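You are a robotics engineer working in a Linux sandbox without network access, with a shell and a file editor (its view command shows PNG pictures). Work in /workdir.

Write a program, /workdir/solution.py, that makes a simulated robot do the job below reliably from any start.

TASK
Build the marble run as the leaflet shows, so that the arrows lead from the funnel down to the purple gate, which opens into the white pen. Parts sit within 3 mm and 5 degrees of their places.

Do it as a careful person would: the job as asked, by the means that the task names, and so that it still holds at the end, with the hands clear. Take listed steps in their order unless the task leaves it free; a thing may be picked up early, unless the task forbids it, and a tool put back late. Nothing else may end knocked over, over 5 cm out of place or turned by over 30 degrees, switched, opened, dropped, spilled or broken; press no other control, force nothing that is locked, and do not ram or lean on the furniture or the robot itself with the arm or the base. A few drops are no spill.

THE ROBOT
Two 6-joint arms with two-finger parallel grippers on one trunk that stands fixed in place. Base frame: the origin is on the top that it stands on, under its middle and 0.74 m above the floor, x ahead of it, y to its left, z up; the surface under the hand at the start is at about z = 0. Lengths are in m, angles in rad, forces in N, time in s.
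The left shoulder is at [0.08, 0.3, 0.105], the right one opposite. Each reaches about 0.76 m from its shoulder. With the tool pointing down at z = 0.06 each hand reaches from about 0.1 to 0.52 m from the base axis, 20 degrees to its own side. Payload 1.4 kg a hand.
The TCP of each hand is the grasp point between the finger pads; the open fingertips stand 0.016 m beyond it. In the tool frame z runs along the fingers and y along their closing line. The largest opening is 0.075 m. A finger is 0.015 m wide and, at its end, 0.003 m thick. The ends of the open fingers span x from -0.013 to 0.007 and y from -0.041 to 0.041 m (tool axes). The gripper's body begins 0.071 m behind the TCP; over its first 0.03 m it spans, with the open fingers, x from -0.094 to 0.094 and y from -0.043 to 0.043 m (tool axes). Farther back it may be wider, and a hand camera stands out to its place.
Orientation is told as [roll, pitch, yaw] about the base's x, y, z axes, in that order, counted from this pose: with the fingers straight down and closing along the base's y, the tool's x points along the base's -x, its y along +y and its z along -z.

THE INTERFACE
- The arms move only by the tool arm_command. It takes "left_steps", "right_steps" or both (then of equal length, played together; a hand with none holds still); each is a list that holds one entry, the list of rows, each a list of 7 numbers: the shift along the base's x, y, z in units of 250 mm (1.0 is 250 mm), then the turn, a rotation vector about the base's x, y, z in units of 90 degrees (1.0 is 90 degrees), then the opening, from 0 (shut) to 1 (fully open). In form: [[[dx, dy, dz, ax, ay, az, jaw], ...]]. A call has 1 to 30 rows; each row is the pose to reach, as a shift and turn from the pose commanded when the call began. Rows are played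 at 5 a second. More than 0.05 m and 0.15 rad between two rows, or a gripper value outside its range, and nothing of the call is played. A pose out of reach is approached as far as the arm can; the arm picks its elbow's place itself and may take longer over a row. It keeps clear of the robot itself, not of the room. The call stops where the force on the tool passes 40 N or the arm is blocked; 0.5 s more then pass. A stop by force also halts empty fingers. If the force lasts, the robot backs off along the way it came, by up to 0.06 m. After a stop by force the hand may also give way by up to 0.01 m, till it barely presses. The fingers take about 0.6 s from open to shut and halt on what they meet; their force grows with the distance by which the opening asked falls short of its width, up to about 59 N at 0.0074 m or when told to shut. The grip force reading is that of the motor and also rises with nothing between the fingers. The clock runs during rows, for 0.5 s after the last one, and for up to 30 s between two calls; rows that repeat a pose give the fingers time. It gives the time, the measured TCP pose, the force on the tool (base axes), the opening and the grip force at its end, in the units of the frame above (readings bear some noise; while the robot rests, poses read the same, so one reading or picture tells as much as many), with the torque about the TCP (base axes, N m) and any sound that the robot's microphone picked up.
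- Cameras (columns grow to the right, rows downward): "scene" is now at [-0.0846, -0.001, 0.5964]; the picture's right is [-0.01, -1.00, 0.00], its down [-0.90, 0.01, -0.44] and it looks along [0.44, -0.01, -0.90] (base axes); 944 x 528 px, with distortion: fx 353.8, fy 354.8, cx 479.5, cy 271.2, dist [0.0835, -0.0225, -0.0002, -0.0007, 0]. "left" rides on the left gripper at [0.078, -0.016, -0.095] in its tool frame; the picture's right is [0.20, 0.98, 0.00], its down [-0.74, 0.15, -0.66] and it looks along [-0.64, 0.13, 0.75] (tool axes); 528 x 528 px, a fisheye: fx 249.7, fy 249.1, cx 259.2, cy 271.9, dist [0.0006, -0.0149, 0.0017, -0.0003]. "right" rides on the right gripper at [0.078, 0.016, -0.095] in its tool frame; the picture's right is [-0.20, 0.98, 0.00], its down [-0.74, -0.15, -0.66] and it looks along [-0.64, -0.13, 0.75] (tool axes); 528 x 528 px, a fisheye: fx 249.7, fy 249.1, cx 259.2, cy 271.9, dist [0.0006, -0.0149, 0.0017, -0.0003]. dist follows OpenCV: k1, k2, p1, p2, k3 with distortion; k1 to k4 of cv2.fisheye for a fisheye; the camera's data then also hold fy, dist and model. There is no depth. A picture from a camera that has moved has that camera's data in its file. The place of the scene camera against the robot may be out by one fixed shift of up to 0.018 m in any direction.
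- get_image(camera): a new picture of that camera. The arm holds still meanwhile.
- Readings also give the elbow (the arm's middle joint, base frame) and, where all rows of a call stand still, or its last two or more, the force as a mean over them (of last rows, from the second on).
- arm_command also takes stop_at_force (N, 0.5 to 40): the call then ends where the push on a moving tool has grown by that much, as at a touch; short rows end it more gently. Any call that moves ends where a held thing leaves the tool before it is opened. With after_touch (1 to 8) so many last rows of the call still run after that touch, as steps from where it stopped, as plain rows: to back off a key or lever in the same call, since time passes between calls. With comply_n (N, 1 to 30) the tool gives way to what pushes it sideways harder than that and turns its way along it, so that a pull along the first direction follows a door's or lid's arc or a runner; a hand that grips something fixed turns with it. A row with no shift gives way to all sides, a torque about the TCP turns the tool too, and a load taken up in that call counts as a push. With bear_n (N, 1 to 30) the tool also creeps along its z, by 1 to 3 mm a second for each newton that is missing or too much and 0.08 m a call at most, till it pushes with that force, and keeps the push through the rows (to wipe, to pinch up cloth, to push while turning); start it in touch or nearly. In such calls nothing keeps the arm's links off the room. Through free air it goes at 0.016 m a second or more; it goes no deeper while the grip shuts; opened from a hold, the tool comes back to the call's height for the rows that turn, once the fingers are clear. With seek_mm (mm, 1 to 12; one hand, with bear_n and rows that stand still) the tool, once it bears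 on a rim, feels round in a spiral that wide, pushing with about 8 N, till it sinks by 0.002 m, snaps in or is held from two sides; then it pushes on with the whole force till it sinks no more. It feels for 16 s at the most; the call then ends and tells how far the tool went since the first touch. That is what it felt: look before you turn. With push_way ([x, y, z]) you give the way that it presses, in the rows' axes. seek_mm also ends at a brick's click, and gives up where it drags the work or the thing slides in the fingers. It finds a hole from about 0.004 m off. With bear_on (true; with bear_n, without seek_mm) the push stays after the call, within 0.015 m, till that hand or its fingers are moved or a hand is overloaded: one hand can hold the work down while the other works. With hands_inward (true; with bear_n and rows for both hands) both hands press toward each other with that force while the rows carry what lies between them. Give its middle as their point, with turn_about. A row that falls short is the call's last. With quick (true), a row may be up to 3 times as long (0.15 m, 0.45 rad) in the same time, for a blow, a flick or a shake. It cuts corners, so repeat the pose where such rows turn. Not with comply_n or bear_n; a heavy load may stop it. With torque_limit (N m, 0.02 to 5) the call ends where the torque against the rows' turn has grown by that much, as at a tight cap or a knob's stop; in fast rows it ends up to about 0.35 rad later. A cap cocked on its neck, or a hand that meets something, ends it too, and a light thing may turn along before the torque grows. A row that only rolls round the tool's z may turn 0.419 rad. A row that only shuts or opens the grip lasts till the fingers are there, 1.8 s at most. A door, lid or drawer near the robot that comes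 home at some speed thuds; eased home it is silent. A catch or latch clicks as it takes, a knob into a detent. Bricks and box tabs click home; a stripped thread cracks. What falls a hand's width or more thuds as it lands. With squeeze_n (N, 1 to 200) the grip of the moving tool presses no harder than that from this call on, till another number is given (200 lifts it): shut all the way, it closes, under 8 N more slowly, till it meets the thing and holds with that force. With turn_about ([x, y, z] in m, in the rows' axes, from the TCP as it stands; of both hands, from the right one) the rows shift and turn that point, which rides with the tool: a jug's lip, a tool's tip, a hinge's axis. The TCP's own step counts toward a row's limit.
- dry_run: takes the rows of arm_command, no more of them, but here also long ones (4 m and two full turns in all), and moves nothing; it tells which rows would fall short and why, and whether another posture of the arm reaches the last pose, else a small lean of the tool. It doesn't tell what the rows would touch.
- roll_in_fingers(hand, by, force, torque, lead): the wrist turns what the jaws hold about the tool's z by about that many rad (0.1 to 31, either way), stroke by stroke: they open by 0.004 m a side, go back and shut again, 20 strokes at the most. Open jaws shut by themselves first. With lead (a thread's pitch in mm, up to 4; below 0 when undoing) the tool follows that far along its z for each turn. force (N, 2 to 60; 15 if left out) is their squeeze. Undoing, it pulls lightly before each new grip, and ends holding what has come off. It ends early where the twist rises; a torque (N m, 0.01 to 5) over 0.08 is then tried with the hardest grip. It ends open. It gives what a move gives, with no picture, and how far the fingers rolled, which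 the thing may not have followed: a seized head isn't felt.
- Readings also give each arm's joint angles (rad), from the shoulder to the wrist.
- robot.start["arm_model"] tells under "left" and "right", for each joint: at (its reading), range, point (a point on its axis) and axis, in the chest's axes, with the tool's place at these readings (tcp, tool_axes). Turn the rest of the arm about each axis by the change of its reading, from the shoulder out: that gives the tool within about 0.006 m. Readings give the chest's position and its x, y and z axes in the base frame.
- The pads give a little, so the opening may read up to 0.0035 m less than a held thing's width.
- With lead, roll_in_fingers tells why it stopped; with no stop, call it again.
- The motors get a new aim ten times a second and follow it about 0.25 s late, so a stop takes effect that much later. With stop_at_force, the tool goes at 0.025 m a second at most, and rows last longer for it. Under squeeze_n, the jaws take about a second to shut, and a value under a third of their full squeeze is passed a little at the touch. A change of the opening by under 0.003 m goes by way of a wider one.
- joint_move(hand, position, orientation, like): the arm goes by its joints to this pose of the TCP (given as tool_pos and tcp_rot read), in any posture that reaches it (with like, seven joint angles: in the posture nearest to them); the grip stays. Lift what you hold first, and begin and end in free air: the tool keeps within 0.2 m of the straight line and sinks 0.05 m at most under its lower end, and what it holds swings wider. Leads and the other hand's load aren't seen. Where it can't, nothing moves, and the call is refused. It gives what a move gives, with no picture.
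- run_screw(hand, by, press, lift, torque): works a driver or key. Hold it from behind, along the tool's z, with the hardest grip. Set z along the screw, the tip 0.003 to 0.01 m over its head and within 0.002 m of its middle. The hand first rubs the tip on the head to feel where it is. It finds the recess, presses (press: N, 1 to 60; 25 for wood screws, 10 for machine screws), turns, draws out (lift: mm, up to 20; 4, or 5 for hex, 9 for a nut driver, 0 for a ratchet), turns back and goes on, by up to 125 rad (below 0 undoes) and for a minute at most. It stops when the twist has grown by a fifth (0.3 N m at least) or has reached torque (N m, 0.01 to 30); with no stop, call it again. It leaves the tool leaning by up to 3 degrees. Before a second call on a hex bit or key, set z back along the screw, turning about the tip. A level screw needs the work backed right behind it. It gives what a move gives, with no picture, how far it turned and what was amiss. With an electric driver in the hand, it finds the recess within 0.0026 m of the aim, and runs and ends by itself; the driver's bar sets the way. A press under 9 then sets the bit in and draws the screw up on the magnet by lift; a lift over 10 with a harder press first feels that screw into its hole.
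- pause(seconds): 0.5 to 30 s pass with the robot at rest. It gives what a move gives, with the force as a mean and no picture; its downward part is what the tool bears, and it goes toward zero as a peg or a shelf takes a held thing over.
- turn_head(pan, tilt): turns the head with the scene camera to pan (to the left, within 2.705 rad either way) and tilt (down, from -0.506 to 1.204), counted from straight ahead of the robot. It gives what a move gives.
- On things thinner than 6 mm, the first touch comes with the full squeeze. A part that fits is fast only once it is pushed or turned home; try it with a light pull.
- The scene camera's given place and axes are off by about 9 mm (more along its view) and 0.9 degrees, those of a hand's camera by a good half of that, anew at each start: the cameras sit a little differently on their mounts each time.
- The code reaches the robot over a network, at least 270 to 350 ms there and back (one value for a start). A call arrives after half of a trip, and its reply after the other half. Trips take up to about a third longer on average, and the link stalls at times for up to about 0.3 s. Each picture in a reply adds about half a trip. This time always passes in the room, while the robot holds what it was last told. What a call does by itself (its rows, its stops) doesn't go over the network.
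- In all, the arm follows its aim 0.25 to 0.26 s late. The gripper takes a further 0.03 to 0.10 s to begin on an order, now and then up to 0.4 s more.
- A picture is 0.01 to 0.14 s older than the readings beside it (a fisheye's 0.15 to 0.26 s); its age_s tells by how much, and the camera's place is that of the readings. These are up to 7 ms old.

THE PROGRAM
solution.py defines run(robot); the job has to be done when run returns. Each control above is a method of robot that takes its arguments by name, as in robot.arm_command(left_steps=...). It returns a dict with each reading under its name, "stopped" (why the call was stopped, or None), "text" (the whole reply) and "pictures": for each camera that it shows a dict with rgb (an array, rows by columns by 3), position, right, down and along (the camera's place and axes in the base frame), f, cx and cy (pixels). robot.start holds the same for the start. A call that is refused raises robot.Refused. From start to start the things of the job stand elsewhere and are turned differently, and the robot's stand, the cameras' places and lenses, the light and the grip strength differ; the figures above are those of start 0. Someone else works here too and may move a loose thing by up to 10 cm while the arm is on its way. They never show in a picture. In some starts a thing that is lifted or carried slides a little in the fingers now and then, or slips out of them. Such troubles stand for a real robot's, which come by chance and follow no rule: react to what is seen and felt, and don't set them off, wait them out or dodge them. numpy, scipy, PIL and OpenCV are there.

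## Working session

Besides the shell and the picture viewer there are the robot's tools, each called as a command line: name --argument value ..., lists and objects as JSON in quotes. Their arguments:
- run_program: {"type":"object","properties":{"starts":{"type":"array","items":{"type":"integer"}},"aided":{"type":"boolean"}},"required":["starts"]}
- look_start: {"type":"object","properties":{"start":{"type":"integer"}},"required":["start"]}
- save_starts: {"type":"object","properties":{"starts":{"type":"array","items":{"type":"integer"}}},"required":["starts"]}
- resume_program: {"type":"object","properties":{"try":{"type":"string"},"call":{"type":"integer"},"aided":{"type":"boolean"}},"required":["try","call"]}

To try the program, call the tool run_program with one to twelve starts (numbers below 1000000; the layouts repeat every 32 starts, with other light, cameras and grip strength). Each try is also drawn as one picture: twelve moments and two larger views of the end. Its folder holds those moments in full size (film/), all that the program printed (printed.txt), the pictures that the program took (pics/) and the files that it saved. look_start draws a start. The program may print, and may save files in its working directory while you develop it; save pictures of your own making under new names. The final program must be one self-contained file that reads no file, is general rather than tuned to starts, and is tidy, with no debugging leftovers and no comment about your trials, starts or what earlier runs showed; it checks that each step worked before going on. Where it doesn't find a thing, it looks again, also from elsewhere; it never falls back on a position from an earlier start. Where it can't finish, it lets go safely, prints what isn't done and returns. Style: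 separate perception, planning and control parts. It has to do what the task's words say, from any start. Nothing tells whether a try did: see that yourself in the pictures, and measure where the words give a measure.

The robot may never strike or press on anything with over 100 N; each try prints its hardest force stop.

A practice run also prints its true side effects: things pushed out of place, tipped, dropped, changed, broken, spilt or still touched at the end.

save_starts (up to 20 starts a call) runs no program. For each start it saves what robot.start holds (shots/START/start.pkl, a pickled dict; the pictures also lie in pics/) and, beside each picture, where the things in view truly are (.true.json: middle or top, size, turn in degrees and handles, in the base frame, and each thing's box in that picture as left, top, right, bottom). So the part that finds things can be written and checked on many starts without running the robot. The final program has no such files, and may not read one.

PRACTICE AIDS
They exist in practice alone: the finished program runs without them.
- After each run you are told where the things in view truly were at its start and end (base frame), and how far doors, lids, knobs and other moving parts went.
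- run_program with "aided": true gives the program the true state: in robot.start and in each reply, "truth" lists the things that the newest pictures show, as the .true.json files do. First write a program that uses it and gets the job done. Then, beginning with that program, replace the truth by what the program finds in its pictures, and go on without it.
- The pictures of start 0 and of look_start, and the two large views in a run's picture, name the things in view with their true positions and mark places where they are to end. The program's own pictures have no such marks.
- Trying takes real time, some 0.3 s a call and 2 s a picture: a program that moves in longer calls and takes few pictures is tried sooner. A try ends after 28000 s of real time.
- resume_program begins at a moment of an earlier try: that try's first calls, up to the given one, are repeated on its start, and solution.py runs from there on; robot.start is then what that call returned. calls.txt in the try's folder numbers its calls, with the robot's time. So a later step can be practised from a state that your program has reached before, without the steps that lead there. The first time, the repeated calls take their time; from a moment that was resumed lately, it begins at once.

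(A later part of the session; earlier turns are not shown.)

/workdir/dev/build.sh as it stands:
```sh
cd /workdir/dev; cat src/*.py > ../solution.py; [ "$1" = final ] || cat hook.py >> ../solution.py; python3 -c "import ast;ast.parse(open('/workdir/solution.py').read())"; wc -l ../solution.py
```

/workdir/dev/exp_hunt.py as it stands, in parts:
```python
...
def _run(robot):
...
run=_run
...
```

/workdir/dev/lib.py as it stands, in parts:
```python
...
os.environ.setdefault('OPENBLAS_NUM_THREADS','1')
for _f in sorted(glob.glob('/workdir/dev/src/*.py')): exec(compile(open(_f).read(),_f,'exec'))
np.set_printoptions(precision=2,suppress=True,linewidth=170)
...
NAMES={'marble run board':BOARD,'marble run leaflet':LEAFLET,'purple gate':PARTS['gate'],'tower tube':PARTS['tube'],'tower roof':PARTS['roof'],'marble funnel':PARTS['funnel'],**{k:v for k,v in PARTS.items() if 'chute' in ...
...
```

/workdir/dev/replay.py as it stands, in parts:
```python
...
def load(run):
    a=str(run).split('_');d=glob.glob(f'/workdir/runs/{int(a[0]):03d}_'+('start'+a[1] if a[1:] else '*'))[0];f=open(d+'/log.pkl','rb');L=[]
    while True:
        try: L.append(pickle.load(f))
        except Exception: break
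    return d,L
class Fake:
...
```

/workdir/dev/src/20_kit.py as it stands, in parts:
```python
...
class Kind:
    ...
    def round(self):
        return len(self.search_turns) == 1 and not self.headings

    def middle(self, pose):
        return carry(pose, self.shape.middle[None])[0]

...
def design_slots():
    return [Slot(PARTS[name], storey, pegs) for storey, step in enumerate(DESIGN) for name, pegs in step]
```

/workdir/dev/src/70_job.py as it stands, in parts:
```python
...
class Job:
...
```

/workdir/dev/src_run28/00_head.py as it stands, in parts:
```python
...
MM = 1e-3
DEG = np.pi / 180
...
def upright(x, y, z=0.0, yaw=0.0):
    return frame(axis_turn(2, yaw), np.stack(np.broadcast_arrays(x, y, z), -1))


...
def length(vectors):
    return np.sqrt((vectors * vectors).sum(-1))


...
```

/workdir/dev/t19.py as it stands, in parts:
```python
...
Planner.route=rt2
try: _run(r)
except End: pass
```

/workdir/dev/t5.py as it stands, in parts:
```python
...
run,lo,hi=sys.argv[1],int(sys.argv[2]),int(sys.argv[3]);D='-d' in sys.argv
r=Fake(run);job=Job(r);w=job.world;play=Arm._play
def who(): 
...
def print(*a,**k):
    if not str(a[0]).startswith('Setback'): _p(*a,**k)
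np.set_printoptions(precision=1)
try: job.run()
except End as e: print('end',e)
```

run_program --starts '[63,33,34]' --aided true

```text
start 63: the program ran to its end; ended at 1332 s after 534 calls; force stops 0; side effects: none; picture: runs/028_start63/film.png
truly, at the start (base frame, m): marble run board middle [0.366, 0.033, 0.016], turned -95.0 degrees; purple gate middle [0.439, -0.317, 0.025], turned 95.0 degrees; blue chute middle [0.283, -0.427, 0.025], turned -6.0 degrees; green chute middle [0.409, 0.328, 0.025], turned 86.0 degrees; yellow chute middle [0.529, -0.383, 0.025], turned -98.0 degrees; red chute middle [0.159, 0.514, 0.025], turned 60.0 degrees; tower tube middle [0.126, 0.062, 0.025], turned -9.0 degrees; tower tube middle [0.525, 0.331, 0.025], turned 109.0 degrees; tower tube middle [0.173, 0.306, 0.025], turned -27.0 degrees; tower tube middle [0.384, 0.558, 0.025], turned 97.0 degrees; tower tube middle [0.429, -0.432, 0.025], turned 3.0 degrees; tower tube middle [0.196, -0.048, 0.025], turned 99.0 degrees; marble funnel middle [0.259, -0.201, 0.021], turned -80.0 degrees; tower roof middle [0.205, 0.221, 0.021], turned 91.0 degrees; tower roof middle [0.364, -0.218, 0.021], turned -162.0 degrees; marble middle [0.629, -0.28, 0.012], turned -90.0 degrees
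truly, at the end (base frame, m): marble run board middle [0.366, 0.033, 0.016], turned -95.0 degrees; purple gate middle [0.388, -0.314, 0.025], turned -172.0 degrees; blue chute middle [0.324, -0.474, 0.025], turned -90.0 degrees; green chute middle [0.201, 0.044, 0.025], turned 90.0 degrees; yellow chute middle [0.445, -0.191, 0.025], turned -30.0 degrees; red chute middle [0.164, 0.513, 0.025], turned 40.0 degrees; tower tube middle [0.119, 0.08, 0.025], turned -27.0 degrees; tower tube middle [0.525, 0.331, 0.025], turned 109.0 degrees; tower tube middle [0.173, 0.306, 0.025], turned -27.0 degrees; tower tube middle [0.384, 0.558, 0.025], turned 97.0 degrees; tower tube middle [0.434, -0.431, 0.025], turned 5.0 degrees; tower tube middle [0.315, -0.226, 0.025], turned 162.0 degrees; marble funnel middle [0.112, -0.072, 0.026], turned 110.0 degrees; tower roof middle [0.205, 0.221, 0.021], turned 91.0 degrees; tower roof middle [0.451, -0.39, 0.021], turned 131.0 degrees
DROP roof ([0.442, -0.388, 0.021], 0) t 10
  ok []
DROP funnel ([0.112, -0.072, 0.026], 77) t 10
The tube is no longer where it was.
The tube is no longer where it was.
  located 1 ([0.488, -0.009, 0.017], 86) 2
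  hunt funnel [ 0.483 -0.016  0.023] True
The funnel is no longer where it was.
  located 2 None 2
  located 3 ([0.729, -0.16, 0.026], 81) 2
  hunt funnel [ 0.719 -0.167  0.025] False
Setback: the funnel is not to be seen where it seemed to be.
  located 4 None 2
  located 5 None 3
  hunt funnel [ 0.701 -0.165  0.024] False
Setback: the funnel is not to be seen where it seemed to be.
  located 6 None 1
  located 7 None 2
  hunt funnel [ 0.686 -0.163  0.024] False
Setback: the funnel is not to be seen where it seemed to be.
  located 8 None 1
  located 9 None 2
  hunt funnel [ 0.686 -0.163  0.024] False
Setback: the funnel is not to be seen where it seemed to be.
  FAILED [('funnel', [0.112, -0.072, 0.026], 77)]
DROP tube ([0.434, -0.43, 0.025], 0) t 462
The tube is no longer where it was.
  located 10 ([0.394, -0.457, 0.021], 92) 2
  hunt tube [ 0.402 -0.464  0.02 ] True
  believes tube [ 0.393 -0.456  0.022] 94
Setback: the blue chute points another way than it seemed to.
  believes tube [ 0.393 -0.456  0.023] 93
  believes tube [ 0.393 -0.455  0.022] 93
  ok [('funnel', [0.112, -0.072, 0.026], 77)]
DROP green chute ([0.432, 0.001, 0.05], 4) t 698
  located 11 None 6
  located 12 ([0.431, 0.001, 0.048], 3) 15
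  hunt green chute [0.431 0.001 0.049] True
  believes green chute [0.431 0.001 0.05 ] 4
  ok [('funnel', [0.112, -0.072, 0.026], 77)]
DROP yellow chute ([0.479, -0.356, 0.022], 90) t 797
The gate is no longer where it was.
The roof is no longer where it was.
  located 13 ([0.477, -0.356, 0.022], 90) 6
  hunt yellow chute [ 0.477 -0.356  0.021] True
  believes yellow chute [ 0.476 -0.356  0.022] 91
  ok [('funnel', [0.112, -0.072, 0.026], 77)]
DROP gate ([0.296, -0.394, 0.025], 90) t 797
  located 14 ([0.29, -0.397, 0.018], 88) 3
  hunt gate [ 0.296 -0.397  0.021] True
  believes gate [ 0.29  -0.396  0.024] 91
  believes gate [ 0.402 -0.275  0.024] 90
  ok [('funnel', [0.112, -0.072, 0.026], 77)]
DROP blue chute ([0.444, -0.224, 0.044], 16) t 797
  located 15 ([0.439, -0.227, 0.043], 15) 8
  hunt blue chute [ 0.457 -0.233  0.024] True
  believes blue chute [ 0.439 -0.228  0.044] 16
  ok [('funnel', [0.112, -0.072, 0.026], 77)]
Setback: the red chute has slipped out of the fingers.
cpu 190

start 33: the program ran to its end; ended at 1184 s after 487 calls; force stops 0; side effects: none; picture: runs/028_start33/film.png
truly, at the start (base frame, m): marble run board middle [0.353, 0.3, 0.016], turned -86.0 degrees; purple gate middle [0.178, 0.181, 0.025], turned 38.0 degrees; blue chute middle [0.406, 0.054, 0.025], turned 92.0 degrees; green chute middle [0.528, 0.584, 0.025], turned 14.0 degrees; yellow chute middle [0.136, -0.115, 0.025], turned -59.0 degrees; red chute middle [0.37, 0.588, 0.025], turned 85.0 degrees; tower tube middle [0.294, 0.655, 0.025], turned -21.0 degrees; tower tube middle [0.248, 0.807, 0.025], turned 8.0 degrees; tower tube middle [0.197, 0.543, 0.025], turned -1.0 degrees; tower tube middle [0.078, 0.506, 0.025], turned 99.0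 degrees; tower tube middle [0.283, 0.107, 0.025], turned -177.0 degrees; tower tube middle [0.497, -0.223, 0.025], turned -60.0 degrees; marble funnel middle [0.064, 0.146, 0.021], turned 149.0 degrees; tower roof middle [0.42, 0.721, 0.021], turned -174.0 degrees; tower roof middle [0.569, 0.012, 0.021], turned -34.0 degrees; marble run leaflet middle [0.61, 0.3, 0.133], turned -93.0 degrees
truly, at the end (base frame, m): marble run board middle [0.353, 0.3, 0.016], turned -86.0 degrees; purple gate middle [0.268, -0.013, 0.025], turned -147.0 degrees; blue chute middle [0.48, -0.003, 0.025], turned 119.0 degrees; green chute middle [0.528, 0.584, 0.025], turned 14.0 degrees; yellow chute middle [0.161, -0.042, 0.025], turned -60.0 degrees; red chute middle [0.242, -0.202, 0.025], turned 30.0 degrees; tower tube middle [0.294, 0.655, 0.025], turned -21.0 degrees; tower tube middle [0.248, 0.807, 0.025], turned 8.0 degrees; tower tube middle [0.273, 0.547, 0.025], turned 86.0 degrees; tower tube middle [0.283, 0.107, 0.025], turned -177.0 degrees; tower tube middle [0.497, -0.223, 0.025], turned -60.0 degrees; marble funnel middle [0.357, -0.232, 0.021], turned 128.0 degrees; tower roof middle [0.34, -0.144, 0.021], turned -153.0 degrees; tower roof middle [0.569, 0.012, 0.021], turned -34.0 degrees
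DROP funnel ([0.423, 0.334, 0.047], 77) t 113
  located 1 None 2
  located 2 None 4
  hunt funnel [0.473 0.297 0.026] False
Setback: the funnel is not to be seen where it seemed to be.
  located 3 ([0.418, 0.333, 0.048], 77) 2
  hunt funnel [0.419 0.334 0.046] True
  believes funnel [0.419 0.332 0.047] 77
  ok []
DROP gate ([0.526, -0.078, 0.025], 90) t 332
  located 4 ([0.524, -0.081, 0.019], 90) 2
  hunt gate [ 0.521 -0.077  0.021] True
  believes gate [ 0.523 -0.08   0.025] 91
  believes gate [0.198 0.156 0.024] 90
  ok []
DROP yellow chute ([0.315, 0.042, 0.04], 11) t 476
  located 5 ([0.313, 0.04, 0.039], 10) 8
  hunt yellow chute [0.358 0.028 0.02 ] True
  believes yellow chute [0.313 0.041 0.039] 10
  ok []
DROP red chute ([0.107, 0.753, 0.022], 90) t 699
  located 6 ([0.107, 0.751, 0.021], 91) 7
  hunt red chute [0.158 0.78  0.02 ] True
  believes red chute [0.107 0.751 0.022] 89
  ok []
DROP tube ([0.444, 0.303, 0.043], 90) t 860
  located 7 ([0.443, 0.301, 0.042], 91) 3
  hunt tube [0.444 0.302 0.042] True
  believes tube [0.443 0.302 0.043] 90
  ok []
DROP blue chute ([0.333, -0.038, 0.022], 90) t 984
  located 8 ([0.332, -0.039, 0.022], 91) 7
  hunt blue chute [ 0.332 -0.039  0.021] True
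  believes blue chute [ 0.332 -0.04   0.022] 89
  ok []
DROP roof ([0.424, -0.015, 0.021], 0) t 1120
  ok []
DROP roof ([0.34, -0.144, 0.021], 0) t 1120
  ok []
cpu 133

start 34: the program ran to its end; ended at 1611 s after 628 calls; force stops 0; side effects: none; picture: runs/028_start34/film.png
truly, at the start (base frame, m): marble run board middle [0.245, 0.018, 0.016], turned 17.0 degrees; purple gate middle [0.238, -0.493, 0.025], turned 70.0 degrees; blue chute middle [0.352, -0.286, 0.025], turned 102.0 degrees; green chute middle [0.433, -0.003, 0.025], turned -91.0 degrees; yellow chute middle [0.451, -0.223, 0.025], turned -104.0 degrees; red chute middle [0.359, 0.265, 0.025], turned 85.0 degrees; tower tube middle [0.177, 0.238, 0.025], turned -118.0 degrees; tower tube middle [0.5, 0.355, 0.025], turned -145.0 degrees; tower tube middle [0.275, 0.193, 0.025], turned -20.0 degrees; tower tube middle [0.555, 0.209, 0.025], turned 91.0 degrees; tower tube middle [0.533, -0.397, 0.025], turned 152.0 degrees; tower tube middle [0.431, -0.423, 0.025], turned 162.0 degrees; marble funnel middle [0.478, -0.541, 0.021], turned -161.0 degrees; tower roof middle [0.251, 0.325, 0.021], turned 160.0 degrees; tower roof middle [0.238, -0.271, 0.021], turned -38.0 degrees; marble middle [0.629, -0.38, 0.012], turned -90.0 degrees
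truly, at the end (base frame, m): marble run board middle [0.245, 0.018, 0.016], turned 17.0 degrees; purple gate middle [0.317, -0.444, 0.025], turned 61.0 degrees; blue chute middle [0.436, -0.4, 0.025], turned 66.0 degrees; green chute middle [0.441, 0.181, 0.025], turned -90.0 degrees; yellow chute middle [0.323, 0.419, 0.025], turned 0.0 degrees; red chute middle [0.321, -0.14, 0.025], turned 30.0 degrees; tower tube middle [0.177, 0.238, 0.025], turned -118.0 degrees; tower tube middle [0.5, 0.355, 0.025], turned -145.0 degrees; tower tube middle [0.275, 0.193, 0.025], turned -20.0 degrees; tower tube middle [0.555, 0.209, 0.025], turned 91.0 degrees; tower tube middle [0.533, -0.397, 0.025], turned 152.0 degrees; tower tube middle [0.356, -0.571, 0.025], turned -171.0 degrees; marble funnel middle [0.17, -0.494, 0.026], turned 89.0 degrees; tower roof middle [0.403, -0.02, 0.015], turned -4.0 degrees; tower roof middle [0.505, -0.086, 0.015], turned -153.0 degrees
.015], 126) 3
  hunt roof [ 0.402 -0.014  0.014] True
  believes roof [ 0.401 -0.015  0.015] 128
Setback: the green chute points another way than it seemed to.
  believes roof [ 0.401 -0.015  0.015] 128
Setback: the fingers did not close on the green chute.
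  located 6 ([0.434, -0.003, 0.021], 2) 6
  hunt green chute [ 0.369 -0.095  0.024] True
  believes roof [ 0.401 -0.014  0.015] 128
  believes roof [ 0.401 -0.014  0.015] 128
Setback: the fingers did not get around the roof.
  located 7 ([0.4, -0.016, 0.015], 127) 3
  hunt roof [ 0.403 -0.013  0.014] True
  believes roof [ 0.401 -0.014  0.015] 127
Setback: the fingers did not get around the roof.
  FAILED [('r roof', [0.403, -0.014, 0.015], 127), ('r roof', [0.504, -0.079, 0.015], 127)]
DROP funnel ([0.471, -0.05, 0.035], 142) t 895
The roof is no longer where it was.
  located 8 ([0.4, -0.021, 0.014], 126) 3
  hunt roof [ 0.402 -0.02   0.014] True
  located 9 ([0.505, -0.085, 0.016], 123) 2
  hunt roof [ 0.505 -0.086  0.014] True
  located 10 ([0.472, -0.058, 0.019], 65) 2
  hunt funnel [ 0.468 -0.048  0.022] True
  believes funnel [ 0.473 -0.066  0.022] 66
Setback: the funnel is not to be seen where it was.
  located 11 ([0.499, -0.022, 0.024], 93) 2
  located 12 ([0.496, -0.018, 0.034], 87) 4
  hunt funnel [ 0.483 -0.026  0.025] False
Setback: the funnel is not to be seen where it seemed to be.
  located 13 ([0.472, -0.063, 0.025], 70) 2
  located 14 ([0.471, -0.067, 0.025], 70) 4
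  hunt funnel [ 0.464 -0.046  0.026] False
Setback: the funnel is not to be seen where it seemed to be.
  located 15 ([0.47, -0.06, 0.019], 71) 2
  located 16 ([0.469, -0.048, 0.03], 158) 4
  hunt funnel [ 0.462 -0.057  0.026] True
  believes funnel [ 0.471 -0.051  0.034] 142
Setback: the funnel is not to be seen where it was.
  FAILED [('funnel', [0.17, -0.494, 0.026], 77), ('r roof', [0.403, -0.02, 0.015], 127), ('r roof', [0.505, -0.086, 0.015], 127)]
DROP red chute ([0.279, -0.05, 0.048], 16) t 1396
  located 17 ([0.17, -0.496, 0.026], 77) 2
  hunt funnel [ 0.169 -0.496  0.027] True
  located 18 ([0.277, -0.052, 0.048], 16) 8
  hunt red chute [ 0.279 -0.053  0.046] True
  believes red chute [ 0.277 -0.052  0.048] 16
  ok [('funnel', [0.17, -0.494, 0.026], 77), ('r roof', [0.403, -0.02, 0.015], 127), ('r roof', [0.505, -0.086, 0.015], 127)]
DROP blue chute ([0.436, -0.4, 0.025], 0) t 1396
  ok [('funnel', [0.17, -0.494, 0.026], 77), ('r roof', [0.403, -0.02, 0.015], 127), ('r roof', [0.505, -0.086, 0.015], 127)]
cpu 220
```

```bash
cd /workdir; ls runs | tail -5; diff <(cat dev/src/*.py) <(cat dev/src_run28/*.py) && echo same; head -c 3000 runs/028_start34/printed.txt
```

```text
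027_start2
027_start31
028_start33
028_start34
028_start63
same
DROP roof ([0.504, -0.079, 0.015], 127) t 10
  located 1 ([0.502, -0.076, 0.015], 125) 2
  hunt roof [ 0.503 -0.076  0.014] True
  believes roof [ 0.502 -0.077  0.015] 127
Setback: no grasp.
  believes roof [ 0.502 -0.077  0.015] 128
Setback: no grasp.
  believes roof [ 0.502 -0.077  0.015] 128
Setback: no grasp.
  believes roof [ 0.502 -0.077  0.015] 128
Setback: no grasp.
  FAILED [('r roof', [0.504, -0.079, 0.015], 127)]
DROP tube ([0.262, 0.021, 0.043], 90) t 126
  located 2 ([0.26, 0.022, 0.043], 88) 3
  hunt tube [0.26  0.02  0.042] True
  believes tube [0.259 0.021 0.043] 89
  ok [('r roof', [0.504, -0.079, 0.015], 127)]
DROP yellow chute ([0.207, 0.094, 0.041], 6) t 203
  located 3 ([0.204, 0.094, 0.041], 7) 8
  hunt yellow chute [0.204 0.094 0.041] True
  believes yellow chute [0.204 0.094 0.041] 6
  ok [('r roof', [0.504, -0.079, 0.015], 127)]
DROP gate ([0.314, -0.023, 0.044], 90) t 392
  located 4 ([0.311, -0.026, 0.046], 92) 3
  hunt gate [ 0.322 -0.031  0.036] True
  believes gate [ 0.314 -0.024  0.044] 90
  ok [('r roof', [0.504, -0.079, 0.015], 127)]
DROP roof ([0.403, -0.014, 0.015], 127) t 627
  located 5 ([0.399, -0.015, 0.015], 126) 3
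  hunt roof [ 0.402 -0.014  0.014] True
  believes roof [ 0.401 -0.015  0.015] 128
Setback: the green chute points another way than it seemed to.
  believes roof [ 0.401 -0.015  0.015] 128
Setback: the fingers did not close on the green chute.
  located 6 ([0.434, -0.003, 0.021], 2) 6
  hunt green chute [ 0.369 -0.095  0.024] True
  believes roof [ 0.401 -0.014  0.015] 128
  believes roof [ 0.401 -0.014  0.015] 128
Setback: the fingers did not get around the roof.
  located 7 ([0.4, -0.016, 0.015], 127) 3
  hunt roof [ 0.403 -0.013  0.014] True
  believes roof [ 0.401 -0.014  0.015] 127
Setback: the fingers did not get around the roof.
  FAILED [('r roof', [0.403, -0.014, 0.015], 127), ('r roof', [0.504, -0.079, 0.015], 127)]
DROP funnel ([0.471, -0.05, 0.035], 142) t 895
The roof is no longer where it was.
  located 8 ([0.4, -0.021, 0.014], 126) 3
  hunt roof [ 0.402 -0.02   0.014] True
  located 9 ([0.505, -0.085, 0.016], 123) 2
  hunt roof [ 0.505 -0.086  0.014] True
  located 10 ([0.472, -0.058, 0.019], 65) 2
  hunt funnel [ 0.468 -0.048  0.022] True
  believes funnel [ 0.473 -0.066  0.022] 66
Setback: the funnel is not to be seen where it was.
  located 11 ([0.499, -0.022, 0.024], 93) 2
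  located 12 ([0.496, -0.018, 0.034], 87) 4
  hunt funnel [ 0.483 -0.026  0.025] False
Setback: the funnel is not to be seen where it seemed to be.
  located 13 ([0.472, -0.063, 0.025], 70) 2
  located 14 ([0.471, -0.067, 0.025], 70) 4
  hunt funnel [ 0.464 -0.046  0.026] False
Setback: the funnel is not to be seen where it seemed to be.
  located 15 ([0.47, -0.06, 0.019], 71) 2
  located 16 ([0.469, -0.048, 0.03], 158) 4
  hunt funnel [ 0.462 -0.057  0.026] True
  believes funnel [ 0.471 -0.051  0.034] 142
Setback: the funnel is not to be seen where it was.
  FAILED [('funnel', [0.17, -0.494, 0.026], 77), ('
```

```bash
cd /workdir/dev; sed -i "s#glob.glob('/workdir/dev/src/\*.py')#glob.glob('/workdir/dev/'+os.environ.get('SRC','src')+'/*.py')#" lib.py; grep -n SRC lib.py | cut -c1-150
cat > t20.py <<'E'
"""t20.py RUN lo hi [-d] [-l]: like t5 for the exp_hunt runs"""
s=open('/workdir/dev/t5.py').read()
s=s.replace('try: job.run()','try: _run(r)').replace("r=Fake(run);job=Job(r);w=job.world;","r=Fake(run);_J=Job.__init__\ndef _j2(self,robot):\n    _J(self,robot);globals()['w']=self.world\nJob.__init__=_j2\n")
exec(s)
E
(SRC=src_run26 X=exp_slip.py python3 t5.py 26_28 0 700 -l > /tmp/t28.txt 2>&1 &) ; (SRC=src_run28 X=exp_hunt.py python3 t20.py 28_34 0 380 -d > /tmp/t34.txt 2>&1 &); bash build.sh; rm -rf src_run29; cp -r src src_run29
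```

```text
3:for _f in sorted(glob.glob('/workdir/dev/'+os.environ.get('SRC','src')+'/*.py')): exec(compile(open(_f).read(),_f,'exec'))
2531 ../solution.py
```

run_program --starts '[100,101,102,103,104,105]'

```text
start 100: the program ran to its end; ended at 967 s after 433 calls; force stops 0; side effects: none; picture: runs/029_start100/film.png
truly, at the start (base frame, m): marble run board middle [0.331, 0.275, 0.016], turned -85.0 degrees; purple gate middle [0.195, 0.04, 0.025], turned 65.0 degrees; blue chute middle [0.346, 0.001, 0.025], turned 70.0 degrees; green chute middle [0.465, 0.551, 0.025], turned -89.0 degrees; yellow chute middle [0.483, 0.13, 0.025], turned 89.0 degrees; red chute middle [0.377, 0.522, 0.025], turned 89.0 degrees; tower tube middle [0.216, 0.477, 0.025], turned 129.0 degrees; tower tube middle [0.095, 0.644, 0.025], turned -82.0 degrees; tower tube middle [0.371, 0.755, 0.025], turned 134.0 degrees; tower tube middle [0.071, 0.524, 0.025], turned 112.0 degrees; tower tube middle [0.095, 0.029, 0.025], turned -47.0 degrees; tower tube middle [0.516, -0.228, 0.025], turned -6.0 degrees; marble funnel middle [0.469, -0.032, 0.021], turned -3.0 degrees; tower roof middle [0.252, 0.588, 0.021], turned -68.0 degrees; tower roof middle [0.34, -0.196, 0.021], turned -42.0 degrees; marble run leaflet middle [0.627, 0.275, 0.133], turned -89.0 degrees
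truly, at the end (base frame, m): marble run board middle [0.331, 0.275, 0.016], turned -85.0 degrees; purple gate middle [0.272, 0.276, 0.046], turned -85.0 degrees; blue chute middle [0.333, 0.251, 0.084], turned 155.0 degrees; green chute middle [0.387, 0.29, 0.122], turned -85.0 degrees; yellow chute middle [0.326, 0.318, 0.16], turned 35.0 degrees; red chute middle [0.332, 0.251, 0.198], turned 156.0 degrees; tower tube middle [0.381, 0.357, 0.084], turned 90.0 degrees; tower tube middle [0.394, 0.223, 0.046], turned 179.0 degrees; tower tube middle [0.271, 0.279, 0.122], turned 95.0 degrees; tower tube middle [0.382, 0.358, 0.046], turned 43.0 degrees; tower tube middle [0.394, 0.223, 0.16], turned 95.0 degrees; tower tube middle [0.38, 0.357, 0.198], turned 74.0 degrees; marble funnel middle [0.394, 0.223, 0.232], turned 18.0 degrees; tower roof middle [0.38, 0.357, 0.232], turned -122.0 degrees; tower roof middle [0.271, 0.279, 0.232], turned 11.0 degrees
Setback: the tube is not to be seen where it was.
The marble run is built.
cpu 133

start 101: the program ran to its end; ended at 739 s after 365 calls; force stops 0; side effects: none; picture: runs/029_start101/film.png
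truly, at the start (base frame, m): marble run board middle [0.213, -0.057, 0.016], turned -180.0 degrees; purple gate middle [0.434, -0.206, 0.025], turned 86.0 degrees; blue chute middle [0.326, -0.263, 0.025], turned 84.0 degrees; green chute middle [0.422, 0.132, 0.025], turned 89.0 degrees; yellow chute middle [0.422, -0.071, 0.025], turned -107.0 degrees; red chute middle [0.429, 0.281, 0.025], turned 167.0 degrees; tower tube middle [0.27, 0.218, 0.025], turned 17.0 degrees; tower tube middle [0.095, 0.163, 0.025], turned 107.0 degrees; tower tube middle [0.343, 0.18, 0.025], turned 69.0 degrees; tower tube middle [0.262, 0.307, 0.025], turned 128.0 degrees; tower tube middle [0.22, -0.265, 0.025], turned 52.0 degrees; tower tube middle [0.219, -0.384, 0.025], turned -11.0 degrees; marble funnel middle [0.415, -0.48, 0.021], turned -118.0 degrees; tower roof middle [0.345, 0.492, 0.021], turned 137.0 degrees; tower roof middle [0.442, -0.332, 0.021], turned 97.0 degrees; marble middle [0.629, -0.38, 0.012], turned -90.0 degrees
truly, at the end (base frame, m): marble run board middle [0.213, -0.057, 0.016], turned -180.0 degrees; purple gate middle [0.219, 0.002, 0.046], turned 180.0 degrees; blue chute middle [0.189, -0.057, 0.084], turned 61.0 degrees; green chute middle [0.223, -0.116, 0.122], turned -180.0 degrees; yellow chute middle [0.256, -0.057, 0.16], turned -60.0 degrees; red chute middle [0.189, -0.058, 0.198], turned 61.0 degrees; tower tube middle [0.291, -0.115, 0.084], turned -28.0 degrees; tower tube middle [0.29, -0.115, 0.198], turned 19.0 degrees; tower tube middle [0.222, 0.001, 0.122], turned 26.0 degrees; tower tube middle [0.156, -0.117, 0.16], turned 22.0 degrees; tower tube middle [0.291, -0.115, 0.046], turned 97.0 degrees; tower tube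 middle [0.156, -0.116, 0.046], turned 79.0 degrees; marble funnel middle [0.155, -0.117, 0.232], turned -27.0 degrees; tower roof middle [0.222, 0.001, 0.232], turned 32.0 degrees; tower roof middle [0.29, -0.115, 0.232], turned 129.0 degrees
The marble run is built.
cpu 94

start 102: the program ran to its end; ended at 742 s after 363 calls; force stops 0; side effects: none; picture: runs/029_start102/film.png
truly, at the start (base frame, m): marble run board middle [0.356, -0.107, 0.016], turned -96.0 degrees; purple gate middle [0.243, -0.287, 0.025], turned -110.0 degrees; blue chute middle [0.377, -0.392, 0.025], turned 90.0 degrees; green chute middle [0.573, 0.227, 0.025], turned 69.0 degrees; yellow chute middle [0.453, -0.4, 0.025], turned -90.0 degrees; red chute middle [0.332, 0.125, 0.025], turned 83.0 degrees; tower tube middle [0.187, -0.039, 0.025], turned 42.0 degrees; tower tube middle [0.462, 0.089, 0.025], turned 109.0 degrees; tower tube middle [0.428, 0.307, 0.025], turned -95.0 degrees; tower tube middle [0.191, 0.035, 0.025], turned -81.0 degrees; tower tube middle [0.453, -0.554, 0.025], turned -54.0 degrees; tower tube middle [0.194, -0.591, 0.025], turned 78.0 degrees; marble funnel middle [0.167, -0.479, 0.021], turned 138.0 degrees; tower roof middle [0.236, 0.184, 0.021], turned 79.0 degrees; tower roof middle [0.276, -0.443, 0.021], turned 171.0 degrees; marble run leaflet middle [0.614, -0.155, 0.133], turned -91.0 degrees
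truly, at the end (base frame, m): marble run board middle [0.355, -0.107, 0.016], turned -96.0 degrees; purple gate middle [0.298, -0.095, 0.046], turned -96.0 degrees; blue chute middle [0.352, -0.131, 0.084], turned 144.0 degrees; green chute middle [0.414, -0.103, 0.122], turned -96.0 degrees; yellow chute middle [0.359, -0.063, 0.16], turned 24.0 degrees; red chute middle [0.352, -0.13, 0.198], turned 144.0 degrees; tower tube middle [0.421, -0.035, 0.084], turned 23.0 degrees; tower tube middle [0.407, -0.17, 0.16], turned 90.0 degrees; tower tube middle [0.42, -0.035, 0.198], turned -146.0 degrees; tower tube middle [0.297, -0.091, 0.122], turned -102.0 degrees; tower tube middle [0.421, -0.035, 0.046], turned 16.0 degrees; tower tube middle [0.408, -0.17, 0.046], turned 164.0 degrees; marble funnel middle [0.406, -0.169, 0.232], turned -107.0 degrees; tower roof middle [0.421, -0.035, 0.232], turned 58.0 degrees; tower roof middle [0.296, -0.091, 0.232], turned -119.0 degrees
The marble run is built.
cpu 96

start 103: the program ran to its end; ended at 741 s after 368 calls; force stops 0; side effects: none; picture: runs/029_start103/film.png
truly, at the start (base frame, m): marble run board middle [0.382, -0.044, 0.016], turned -82.0 degrees; purple gate middle [0.208, -0.395, 0.025], turned 46.0 degrees; blue chute middle [0.396, -0.297, 0.025], turned -86.0 degrees; green chute middle [0.451, 0.256, 0.025], turned 12.0 degrees; yellow chute middle [0.18, -0.151, 0.025], turned 108.0 degrees; red chute middle [0.409, 0.467, 0.025], turned 176.0 degrees; tower tube middle [0.218, 0.048, 0.025], turned -34.0 degrees; tower tube middle [0.404, 0.376, 0.025], turned 42.0 degrees; tower tube middle [0.24, 0.302, 0.025], turned -162.0 degrees; tower tube middle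 [0.263, 0.445, 0.025], turned -79.0 degrees; tower tube middle [0.301, -0.449, 0.025], turned 98.0 degrees; tower tube middle [0.313, -0.299, 0.025], turned -138.0 degrees; marble funnel middle [0.458, -0.578, 0.021], turned 178.0 degrees; tower roof middle [0.171, 0.189, 0.021], turned -109.0 degrees; tower roof middle [0.536, -0.475, 0.021], turned 89.0 degrees; marble middle [0.629, -0.38, 0.012], turned -90.0 degrees
truly, at the end (base frame, m): marble run board middle [0.382, -0.044, 0.016], turned -82.0 degrees; purple gate middle [0.323, -0.045, 0.046], turned -82.0 degrees; blue chute middle [0.385, -0.068, 0.084], turned 158.0 degrees; green chute middle [0.439, -0.027, 0.122], turned -83.0 degrees; yellow chute middle [0.377, -0.001, 0.16], turned 37.0 degrees; red chute middle [0.386, -0.068, 0.198], turned 157.0 degrees; tower tube middle [0.448, -0.093, 0.16], turned -39.0 degrees; tower tube middle [0.43, 0.041, 0.046], turned -10.0 degrees; tower tube middle [0.431, 0.04, 0.198], turned -141.0 degrees; tower tube middle [0.429, 0.04, 0.084], turned -146.0 degrees; tower tube middle [0.323, -0.042, 0.122], turned -180.0 degrees; tower tube middle [0.448, -0.093, 0.046], turned -101.0 degrees; marble funnel middle [0.448, -0.093, 0.232], turned -112.0 degrees; tower roof middle [0.431, 0.04, 0.232], turned 169.0 degrees; tower roof middle [0.323, -0.041, 0.232], turned 128.0 degrees
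Setback: the blue chute is not to be seen where it was.
The marble run is built.
cpu 92

start 104: the program ran to its end; ended at 867 s after 398 calls; force stops 0; side effects: none; picture: runs/029_start104/film.png
truly, at the start (base frame, m): marble run board middle [0.347, -0.03, 0.016], turned -90.0 degrees; purple gate middle [0.157, -0.056, 0.025], turned 97.0 degrees; blue chute middle [0.48, -0.492, 0.025], turned -178.0 degrees; green chute middle [0.159, 0.085, 0.025], turned -70.0 degrees; yellow chute middle [0.483, -0.365, 0.025], turned -57.0 degrees; red chute middle [0.445, 0.272, 0.025], turned 15.0 degrees; tower tube middle [0.601, 0.316, 0.025], turned 118.0 degrees; tower tube middle [0.283, 0.168, 0.025], turned 22.0 degrees; tower tube middle [0.365, 0.442, 0.025], turned -36.0 degrees; tower tube middle [0.471, 0.402, 0.025], turned -90.0 degrees; tower tube middle [0.487, -0.05, 0.025], turned 5.0 degrees; tower tube middle [0.097, -0.15, 0.025], turned 48.0 degrees; marble funnel middle [0.333, -0.349, 0.021], turned -33.0 degrees; tower roof middle [0.39, 0.154, 0.021], turned 43.0 degrees; tower roof middle [0.252, -0.245, 0.021], turned -175.0 degrees; marble middle [0.629, -0.38, 0.012], turned -90.0 degrees
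truly, at the end (base frame, m): marble run board middle [0.348, -0.03, 0.016], turned -90.0 degrees; purple gate middle [0.289, -0.023, 0.046], turned -90.0 degrees; blue chute middle [0.347, -0.053, 0.084], turned 150.0 degrees; green chute middle [0.405, -0.019, 0.122], turned -90.0 degrees; yellow chute middle [0.347, 0.015, 0.16], turned 30.0 degrees; red chute middle [0.347, -0.053, 0.198], turned 150.0 degrees; tower tube middle [0.288, -0.019, 0.122], turned 74.0 degrees; tower tube middle [0.406, 0.048, 0.046], turned 24.0 degrees; tower tube middle [0.405, 0.048, 0.084], turned -81.0 degrees; tower tube middle [0.406, -0.087, 0.046], turned -152.0 degrees; tower tube middle [0.405, 0.049, 0.198], turned 68.0 degrees; tower tube middle [0.405, -0.087, 0.16], turned 153.0 degrees; marble funnel middle [0.405, -0.087, 0.232], turned -18.0 degrees; tower roof middle [0.288, -0.019, 0.232], turned 11.0 degrees; tower roof middle [0.405, 0.049, 0.232], turned -145.0 degrees
Setback: the right arm stopped short: out of reach.
The marble run is built.
cpu 135

start 105: the program ran to its end; ended at 963 s after 448 calls; force stops 0; side effects: none; picture: runs/029_start105/film.png
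truly, at the start (base frame, m): marble run board middle [0.301, 0.179, 0.016], turned 92.0 degrees; purple gate middle [0.209, -0.24, 0.025], turned 169.0 degrees; blue chute middle [0.438, -0.353, 0.025], turned 88.0 degrees; green chute middle [0.518, 0.423, 0.025], turned 127.0 degrees; yellow chute middle [0.258, -0.007, 0.025], turned -2.0 degrees; red chute middle [0.39, 0.47, 0.025], turned 100.0 degrees; tower tube middle [0.456, 0.261, 0.025], turned -93.0 degrees; tower tube middle [0.273, 0.626, 0.025], turned -98.0 degrees; tower tube middle [0.207, 0.343, 0.025], turned 35.0 degrees; tower tube middle [0.092, 0.454, 0.025], turned -6.0 degrees; tower tube middle [0.43, -0.165, 0.025], turned 122.0 degrees; tower tube middle [0.348, -0.128, 0.025], turned -21.0 degrees; marble funnel middle [0.526, -0.252, 0.021], turned -178.0 degrees; tower roof middle [0.352, 0.666, 0.021], turned -52.0 degrees; tower roof middle [0.281, -0.201, 0.021], turned 101.0 degrees; marble middle [0.629, -0.18, 0.012], turned -90.0 degrees
truly, at the end (base frame, m): marble run board middle [0.301, 0.179, 0.016], turned 92.0 degrees; purple gate middle [0.359, 0.175, 0.046], turned 92.0 degrees; blue chute middle [0.299, 0.203, 0.084], turned -28.0 degrees; green chute middle [0.242, 0.167, 0.122], turned 92.0 degrees; yellow chute middle [0.301, 0.136, 0.16], turned -148.0 degrees; red chute middle [0.298, 0.203, 0.198], turned -28.0 degrees; tower tube middle [0.359, 0.171, 0.122], turned -106.0 degrees; tower tube middle [0.239, 0.235, 0.16], turned 143.0 degrees; tower tube middle [0.244, 0.1, 0.198], turned 54.0 degrees; tower tube middle [0.24, 0.234, 0.046], turned -139.0 degrees; tower tube middle [0.244, 0.1, 0.046], turned 170.0 degrees; tower tube middle [0.244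, 0.1, 0.084], turned 11.0 degrees; marble funnel middle [0.239, 0.235, 0.232], turned -114.0 degrees; tower roof middle [0.358, 0.171, 0.232], turned -110.0 degrees; tower roof middle [0.244, 0.1, 0.232], turned 120.0 degrees
Setback: the tube is not to be seen where it was.
The marble run is built.
cpu 142
```

```bash
cd /workdir/dev; ls ../runs/029_start100; cat > an15.py <<'E'
"""drift of the seated parts from their nominal places, from the aided runs' truth"""
from replay import *
rows=[]
for d in sorted(glob.glob('/workdir/runs/0[12]*')):
    n=d.split('/')[-1].replace('_start','_')
    if not os.path.exists(d+'/log.pkl') or 'is built' not in open(d+'/printed.txt').read(): continue
    _,L=load(n);T=[o['truth'] for _,_,o in L if o.get('truth')]
    if not T: continue
    T=T[-1];b=[t for t in T if 'board' in t['name']][0];B=upright(*b['centre'][:2],0,b['yaw']*DEG);out=[]
    for s in design_slots():
        P=B@s.on_board;c=s.kind.middle(P);t=min([t for t in T if NAMES.get(t['name']) is s.kind],key=lambda t:length(c-t['centre']),default=None)
        out.append((np.array(t['centre'])-c)[:2]/MM if t else [np.nan]*2)
    out=np.array(out);out[length(out)>10]=np.nan;rows.append(out);print(n,length(out).round(1),'top',out[-3:].round(1).tolist())
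rows=np.array(rows);print(np.nanmean(rows,0).T,np.nanstd(rows,0).T)
E
python3 an15.py; grep -B12 -A8 "points another" /tmp/t28.txt | grep -v ^Setback | cut -c1-150 | head -50
```

```text
calls.txt
film
film.png
log.pkl
pics
printed.txt
solution.py
016_2 [0.2 0.8 0.3 0.3 0.8 0.4 0.5 0.8 0.3 0.3 0.8 0.8 0.5 0.3] top [[0.2, 0.8], [0.5, -0.2], [0.1, 0.3]]
016_5 [0.7 0.7 0.7 0.3 0.7 0.5 1.1 0.8 0.7 1.6 0.7 0.7 1.1 0.7] top [[-0.5, -0.6], [-1.0, -0.4], [-0.5, -0.5]]
016_6 [0.8 1.6 0.3 1.6 1.6 1.2 0.9 1.7 1.2 1.6 1.2 1.2 1.9 2.1] top [[-1.2, 0.0], [-1.9, -0.0], [-2.1, 0.3]]
019_1 [0.4 1.1 0.7 0.7 1.1 1.1 1.3 1.  0.4 0.7 1.1 1.1 1.  0.4] top [[-0.9, 0.6], [-1.0, 0.1], [-0.3, 0.3]]
019_15 [0.5 0.4 0.8 0.3 1.  1.  0.1 0.5 0.6 0.3 1.  1.  1.  0.6] top [[-0.4, -0.9], [1.0, -0.1], [-0.5, 0.4]]
019_23 [0.6 1.3 0.7 0.9 1.3 0.6 1.2 0.3 0.7 0.6 0.5 0.5 1.2 1.5] top [[-0.5, -0.2], [1.0, 0.7], [-0.5, 1.4]]
019_4 [0.4 1.6 1.2 1.3 1.6 1.7 1.9 2.2 1.7 2.2 2.6 2.6 2.2 1.7] top [[-2.5, 0.7], [-1.9, 1.1], [-1.2, 1.2]]
019_8 [0.8 0.7 0.7 1.  0.7 1.1 0.6 1.  0.7 1.2 1.5 1.5 1.1 0.7] top [[-1.4, 0.5], [-0.5, 1.0], [-0.4, 0.5]]
019_9 [0.8 1.4 0.8 1.2 1.4 1.4 1.8 1.7 1.7 2.2 2.3 2.3 1.8 1.7] top [[-2.3, 0.5], [-1.8, -0.1], [-1.6, 0.6]]
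024_10 [0.5 0.9 0.6 1.1 0.9 1.  0.2 1.4 0.6 0.8 1.7 1.7 1.1 0.6] top [[-0.7, 1.5], [-0.2, 1.1], [-0.4, 0.4]]
024_11 [0.5 1.  0.9 1.2 1.  1.4 1.  1.2 1.4 1.2 2.2 2.2 1.  2.2] top [[-1.1, -2.0], [-0.7, -0.6], [-1.1, -1.9]]
024_13 [0.3 0.4 0.1 0.6 0.6 0.8 0.3 0.7 0.1 0.6 0.4 0.4 1.2 0.1] top [[0.4, -0.0], [0.2, 1.2], [-0.0, -0.1]]
024_20 [0.8 0.7 0.7 0.3 0.7 0.5 0.6 0.8 0.7 0.3 0.7 1.6 1.1 0.7] top [[0.5, 1.5], [0.5, 1.0], [-0.5, 0.5]]
024_24 [0.2 1.2 1.2 1.2 0.7 1.6 0.3 0.7 1.5 1.6 1.2 1.2 1.2 1.5] top [[-1.0, -0.7], [-0.3, 1.2], [-1.2, 0.9]]
024_25 [0.9 0.5 0.7 0.6 0.9 0.6 0.7 0.8 1.5 1.6 1.9 1.9 1.7 1.5] top [[-1.8, -0.5], [-1.7, -0.0], [-1.4, -0.5]]
025_44 [0.5 0.5 1.  0.6 0.5 1.2 1.  1.5 1.6 1.9 1.9 1.9 2.  1.6] top [[-1.2, -1.5], [-2.0, -0.2], [-1.2, -1.0]]
025_46 [1.3 1.4 0.5 1.3 1.4 1.8 1.1 1.7 1.4 1.4 1.4 1.4 2.1 1.4] top [[-0.4, 1.3], [0.1, 2.1], [0.4, 1.4]]
025_49 [0.9 0.5 0.8 1.3 0.5 0.8 0.8 1.4 1.6 2.2 1.8 1.8 1.8 1.6] top [[-1.1, -1.5], [-1.7, -0.7], [-1.5, -0.5]]
025_50 [0.8 0.7 0.7 1.2 0.7 0.5 0.6 1.  0.7 1.2 0.7 0.7 1.1 1.5] top [[-0.4, 0.5], [-0.5, 1.0], [-1.4, 0.5]]
025_51 [1.1 0.5 0.6 0.8 0.5 1.3 1.2 1.5 1.5 1.8 1.5 1.5 2.2 2.4] top [[-1.4, -0.3], [-2.2, -0.0], [-2.4, -0.5]]
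025_53 [0.4 0.9 1.7 0.8 0.9 1.3 1.3 1.8 1.7 1.8 2.2 2.2 2.2 1.7] top [[-1.9, 1.0], [-2.1, 0.8], [-1.5, 0.7]]
025_54 [0.8 0.4 1.  0.5 0.4 1.1 0.9 1.2 1.  1.9 1.8 1.8 1.3 1.8] top [[-1.4, -1.1], [-0.9, -1.0], [-1.7, -0.7]]
026_28 [1.  0.5 0.8 0.3 0.5 0.5 1.4 0.7 1.2 1.1 1.1 1.1 1.4 1.2] top [[0.5, 0.9], [-0.7, 1.2], [-0.8, 0.9]]
[[-0.35 -0.42 -0.31 -0.58 -0.46 -0.66 -0.56 -0.69 -0.78 -0.93 -0.89 -0.89 -0.78 -0.96]
 [ 0.09  0.03  0.07  0.14  0.07  0.25  0.13  0.19  0.2   0.14 -0.01  0.03  0.4   0.2 ]] [[0.35 0.55 0.51 0.53 0.51 0.52 0.69 0.71 0.55 0.83 0.81 0.81 0.98 0.7 ]
 [0.51 0.64 0.56 0.48 0.66 0.66 0.47 0.72 0.65 0.72 0.92 0.97 0.77 0.8 ]]
309   look complete/examine tub:0.93/118[ 3.3  4.1 -0.5]-1 tub:0.93/118[ 3.3  4.1 -0.4]-1
311   scene 17 roo:0.31/8
311 MOVE left tube [545.6 345.5  -0. ] -> tube on C in storey 3 tilt 30 cost 0.4
313   look take/advance tub:0.95/152[ 3.   4.8 -0.6]-46 gre:0.90/295[ 3.   4.5 -0.6]0
318   look check_load/take tub:0.86/165[ 3.2  4.5 -0.1]-46 gre:0.78/229[ 3.1  4.5 -0.6]0
320   look check_load/bring tub:0.87/163[ 3.2  4.7 -0.5]-45 blu:0.95/159[ 3.   4.1 -0.6]-0
322   look check_load/lower_on tub:0.88/166[3.6 3.8 0.2]-45 blu:1.00/85[ 3.   4.  -0.6]-0
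326   look lower_on/seat tub:0.88/165[ 4.3  4.3 -0.7]-45 blu:0.95/73[ 4.   4.  -0.6]-0
330   look check_seat/seat tub:0.87/152[ 4.4  4.2 -0.8]-45 blu:0.91/115[ 4.1  3.9 -0.6]-0
332   scene 17 roo:0.44/8
332 MOVE left green chute [448.1 334.6  -0. ] -> [120. -12.   0.] tilt 10 cost 3.8
335   look take/advance gre:0.95/349[ 3.4  4.9 -0.6]0 red:0.88/225[ 2.9  4.6 -0.6]-0
335 SETBACK the green chute points another way than it seemed to
341   scene 17 roo:0.43/9
341 MOVE left green chute [448.3 334.8  -0. ] -> [120. -12.   0.] tilt 10 cost 4.4
343   look take/advance gre:0.86/355[ 2.7  5.  -0.6]-180 red:0.94/222[ 2.9  4.6 -0.6]-0
347   look check_load/take gre:0.90/235[ 2.6  5.1 -0.4]180 red:0.96/207[ 2.8  4.6 -0.6]-0
349   look check_load/bring gre:0.81/237[2.8 3.4 0.7]179 gat:0.70/10[ 4.   3.4 -0.8]-1
355   look put_down/advance gre:0.87/357[ 3.1  3.5 -0.6]-180 gat:0.70/22[ 4.   3.3 -0.8]-1
357   scene 17 roo:0.44/8
357 MOVE right green chute [119.  -11.5   0. ] -> green chute on A-B in storey 3 tilt 40 cost 0.5
360   look take/advance gre:0.88/306[ 3.3  3.6 -0.6]180 tub:1.00/21[ 4.1  4.2 -0.6]-45
360 SETBACK the green chute points another way than it seemed to
367   scene 17 roo:0.44/8
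367 MOVE left green chute [119.2 -11.4  -0. ] -> [240. 188.   0.] tilt 10 cost 3.8
369   look take/advance gre:0.86/353[ 3.1  3.6 -0.6]-0 gat:0.73/22[ 3.9  3.4 -0.8]-1
373   look check_load/take gre:0.79/263[2.6 3.4 0.4]-0 gat:1.00/3[ 3.9  3.4 -0.8]-1
375   look check_load/bring gre:0.88/248[ 3.3  3.5 -0.5]0 tub:0.86/139[3.2 4.  0.1]-1
382   look put_down/advance gre:0.90/351[ 2.8  4.1 -0.6]0 tub:0.82/111[3.2 4.  0.1]-1
384   scene 17 roo:0.44/8
384 MOVE right green chute [238.8 189.1  -0. ] -> green chute on A-B in storey 3 tilt 40 cost 0.5
```

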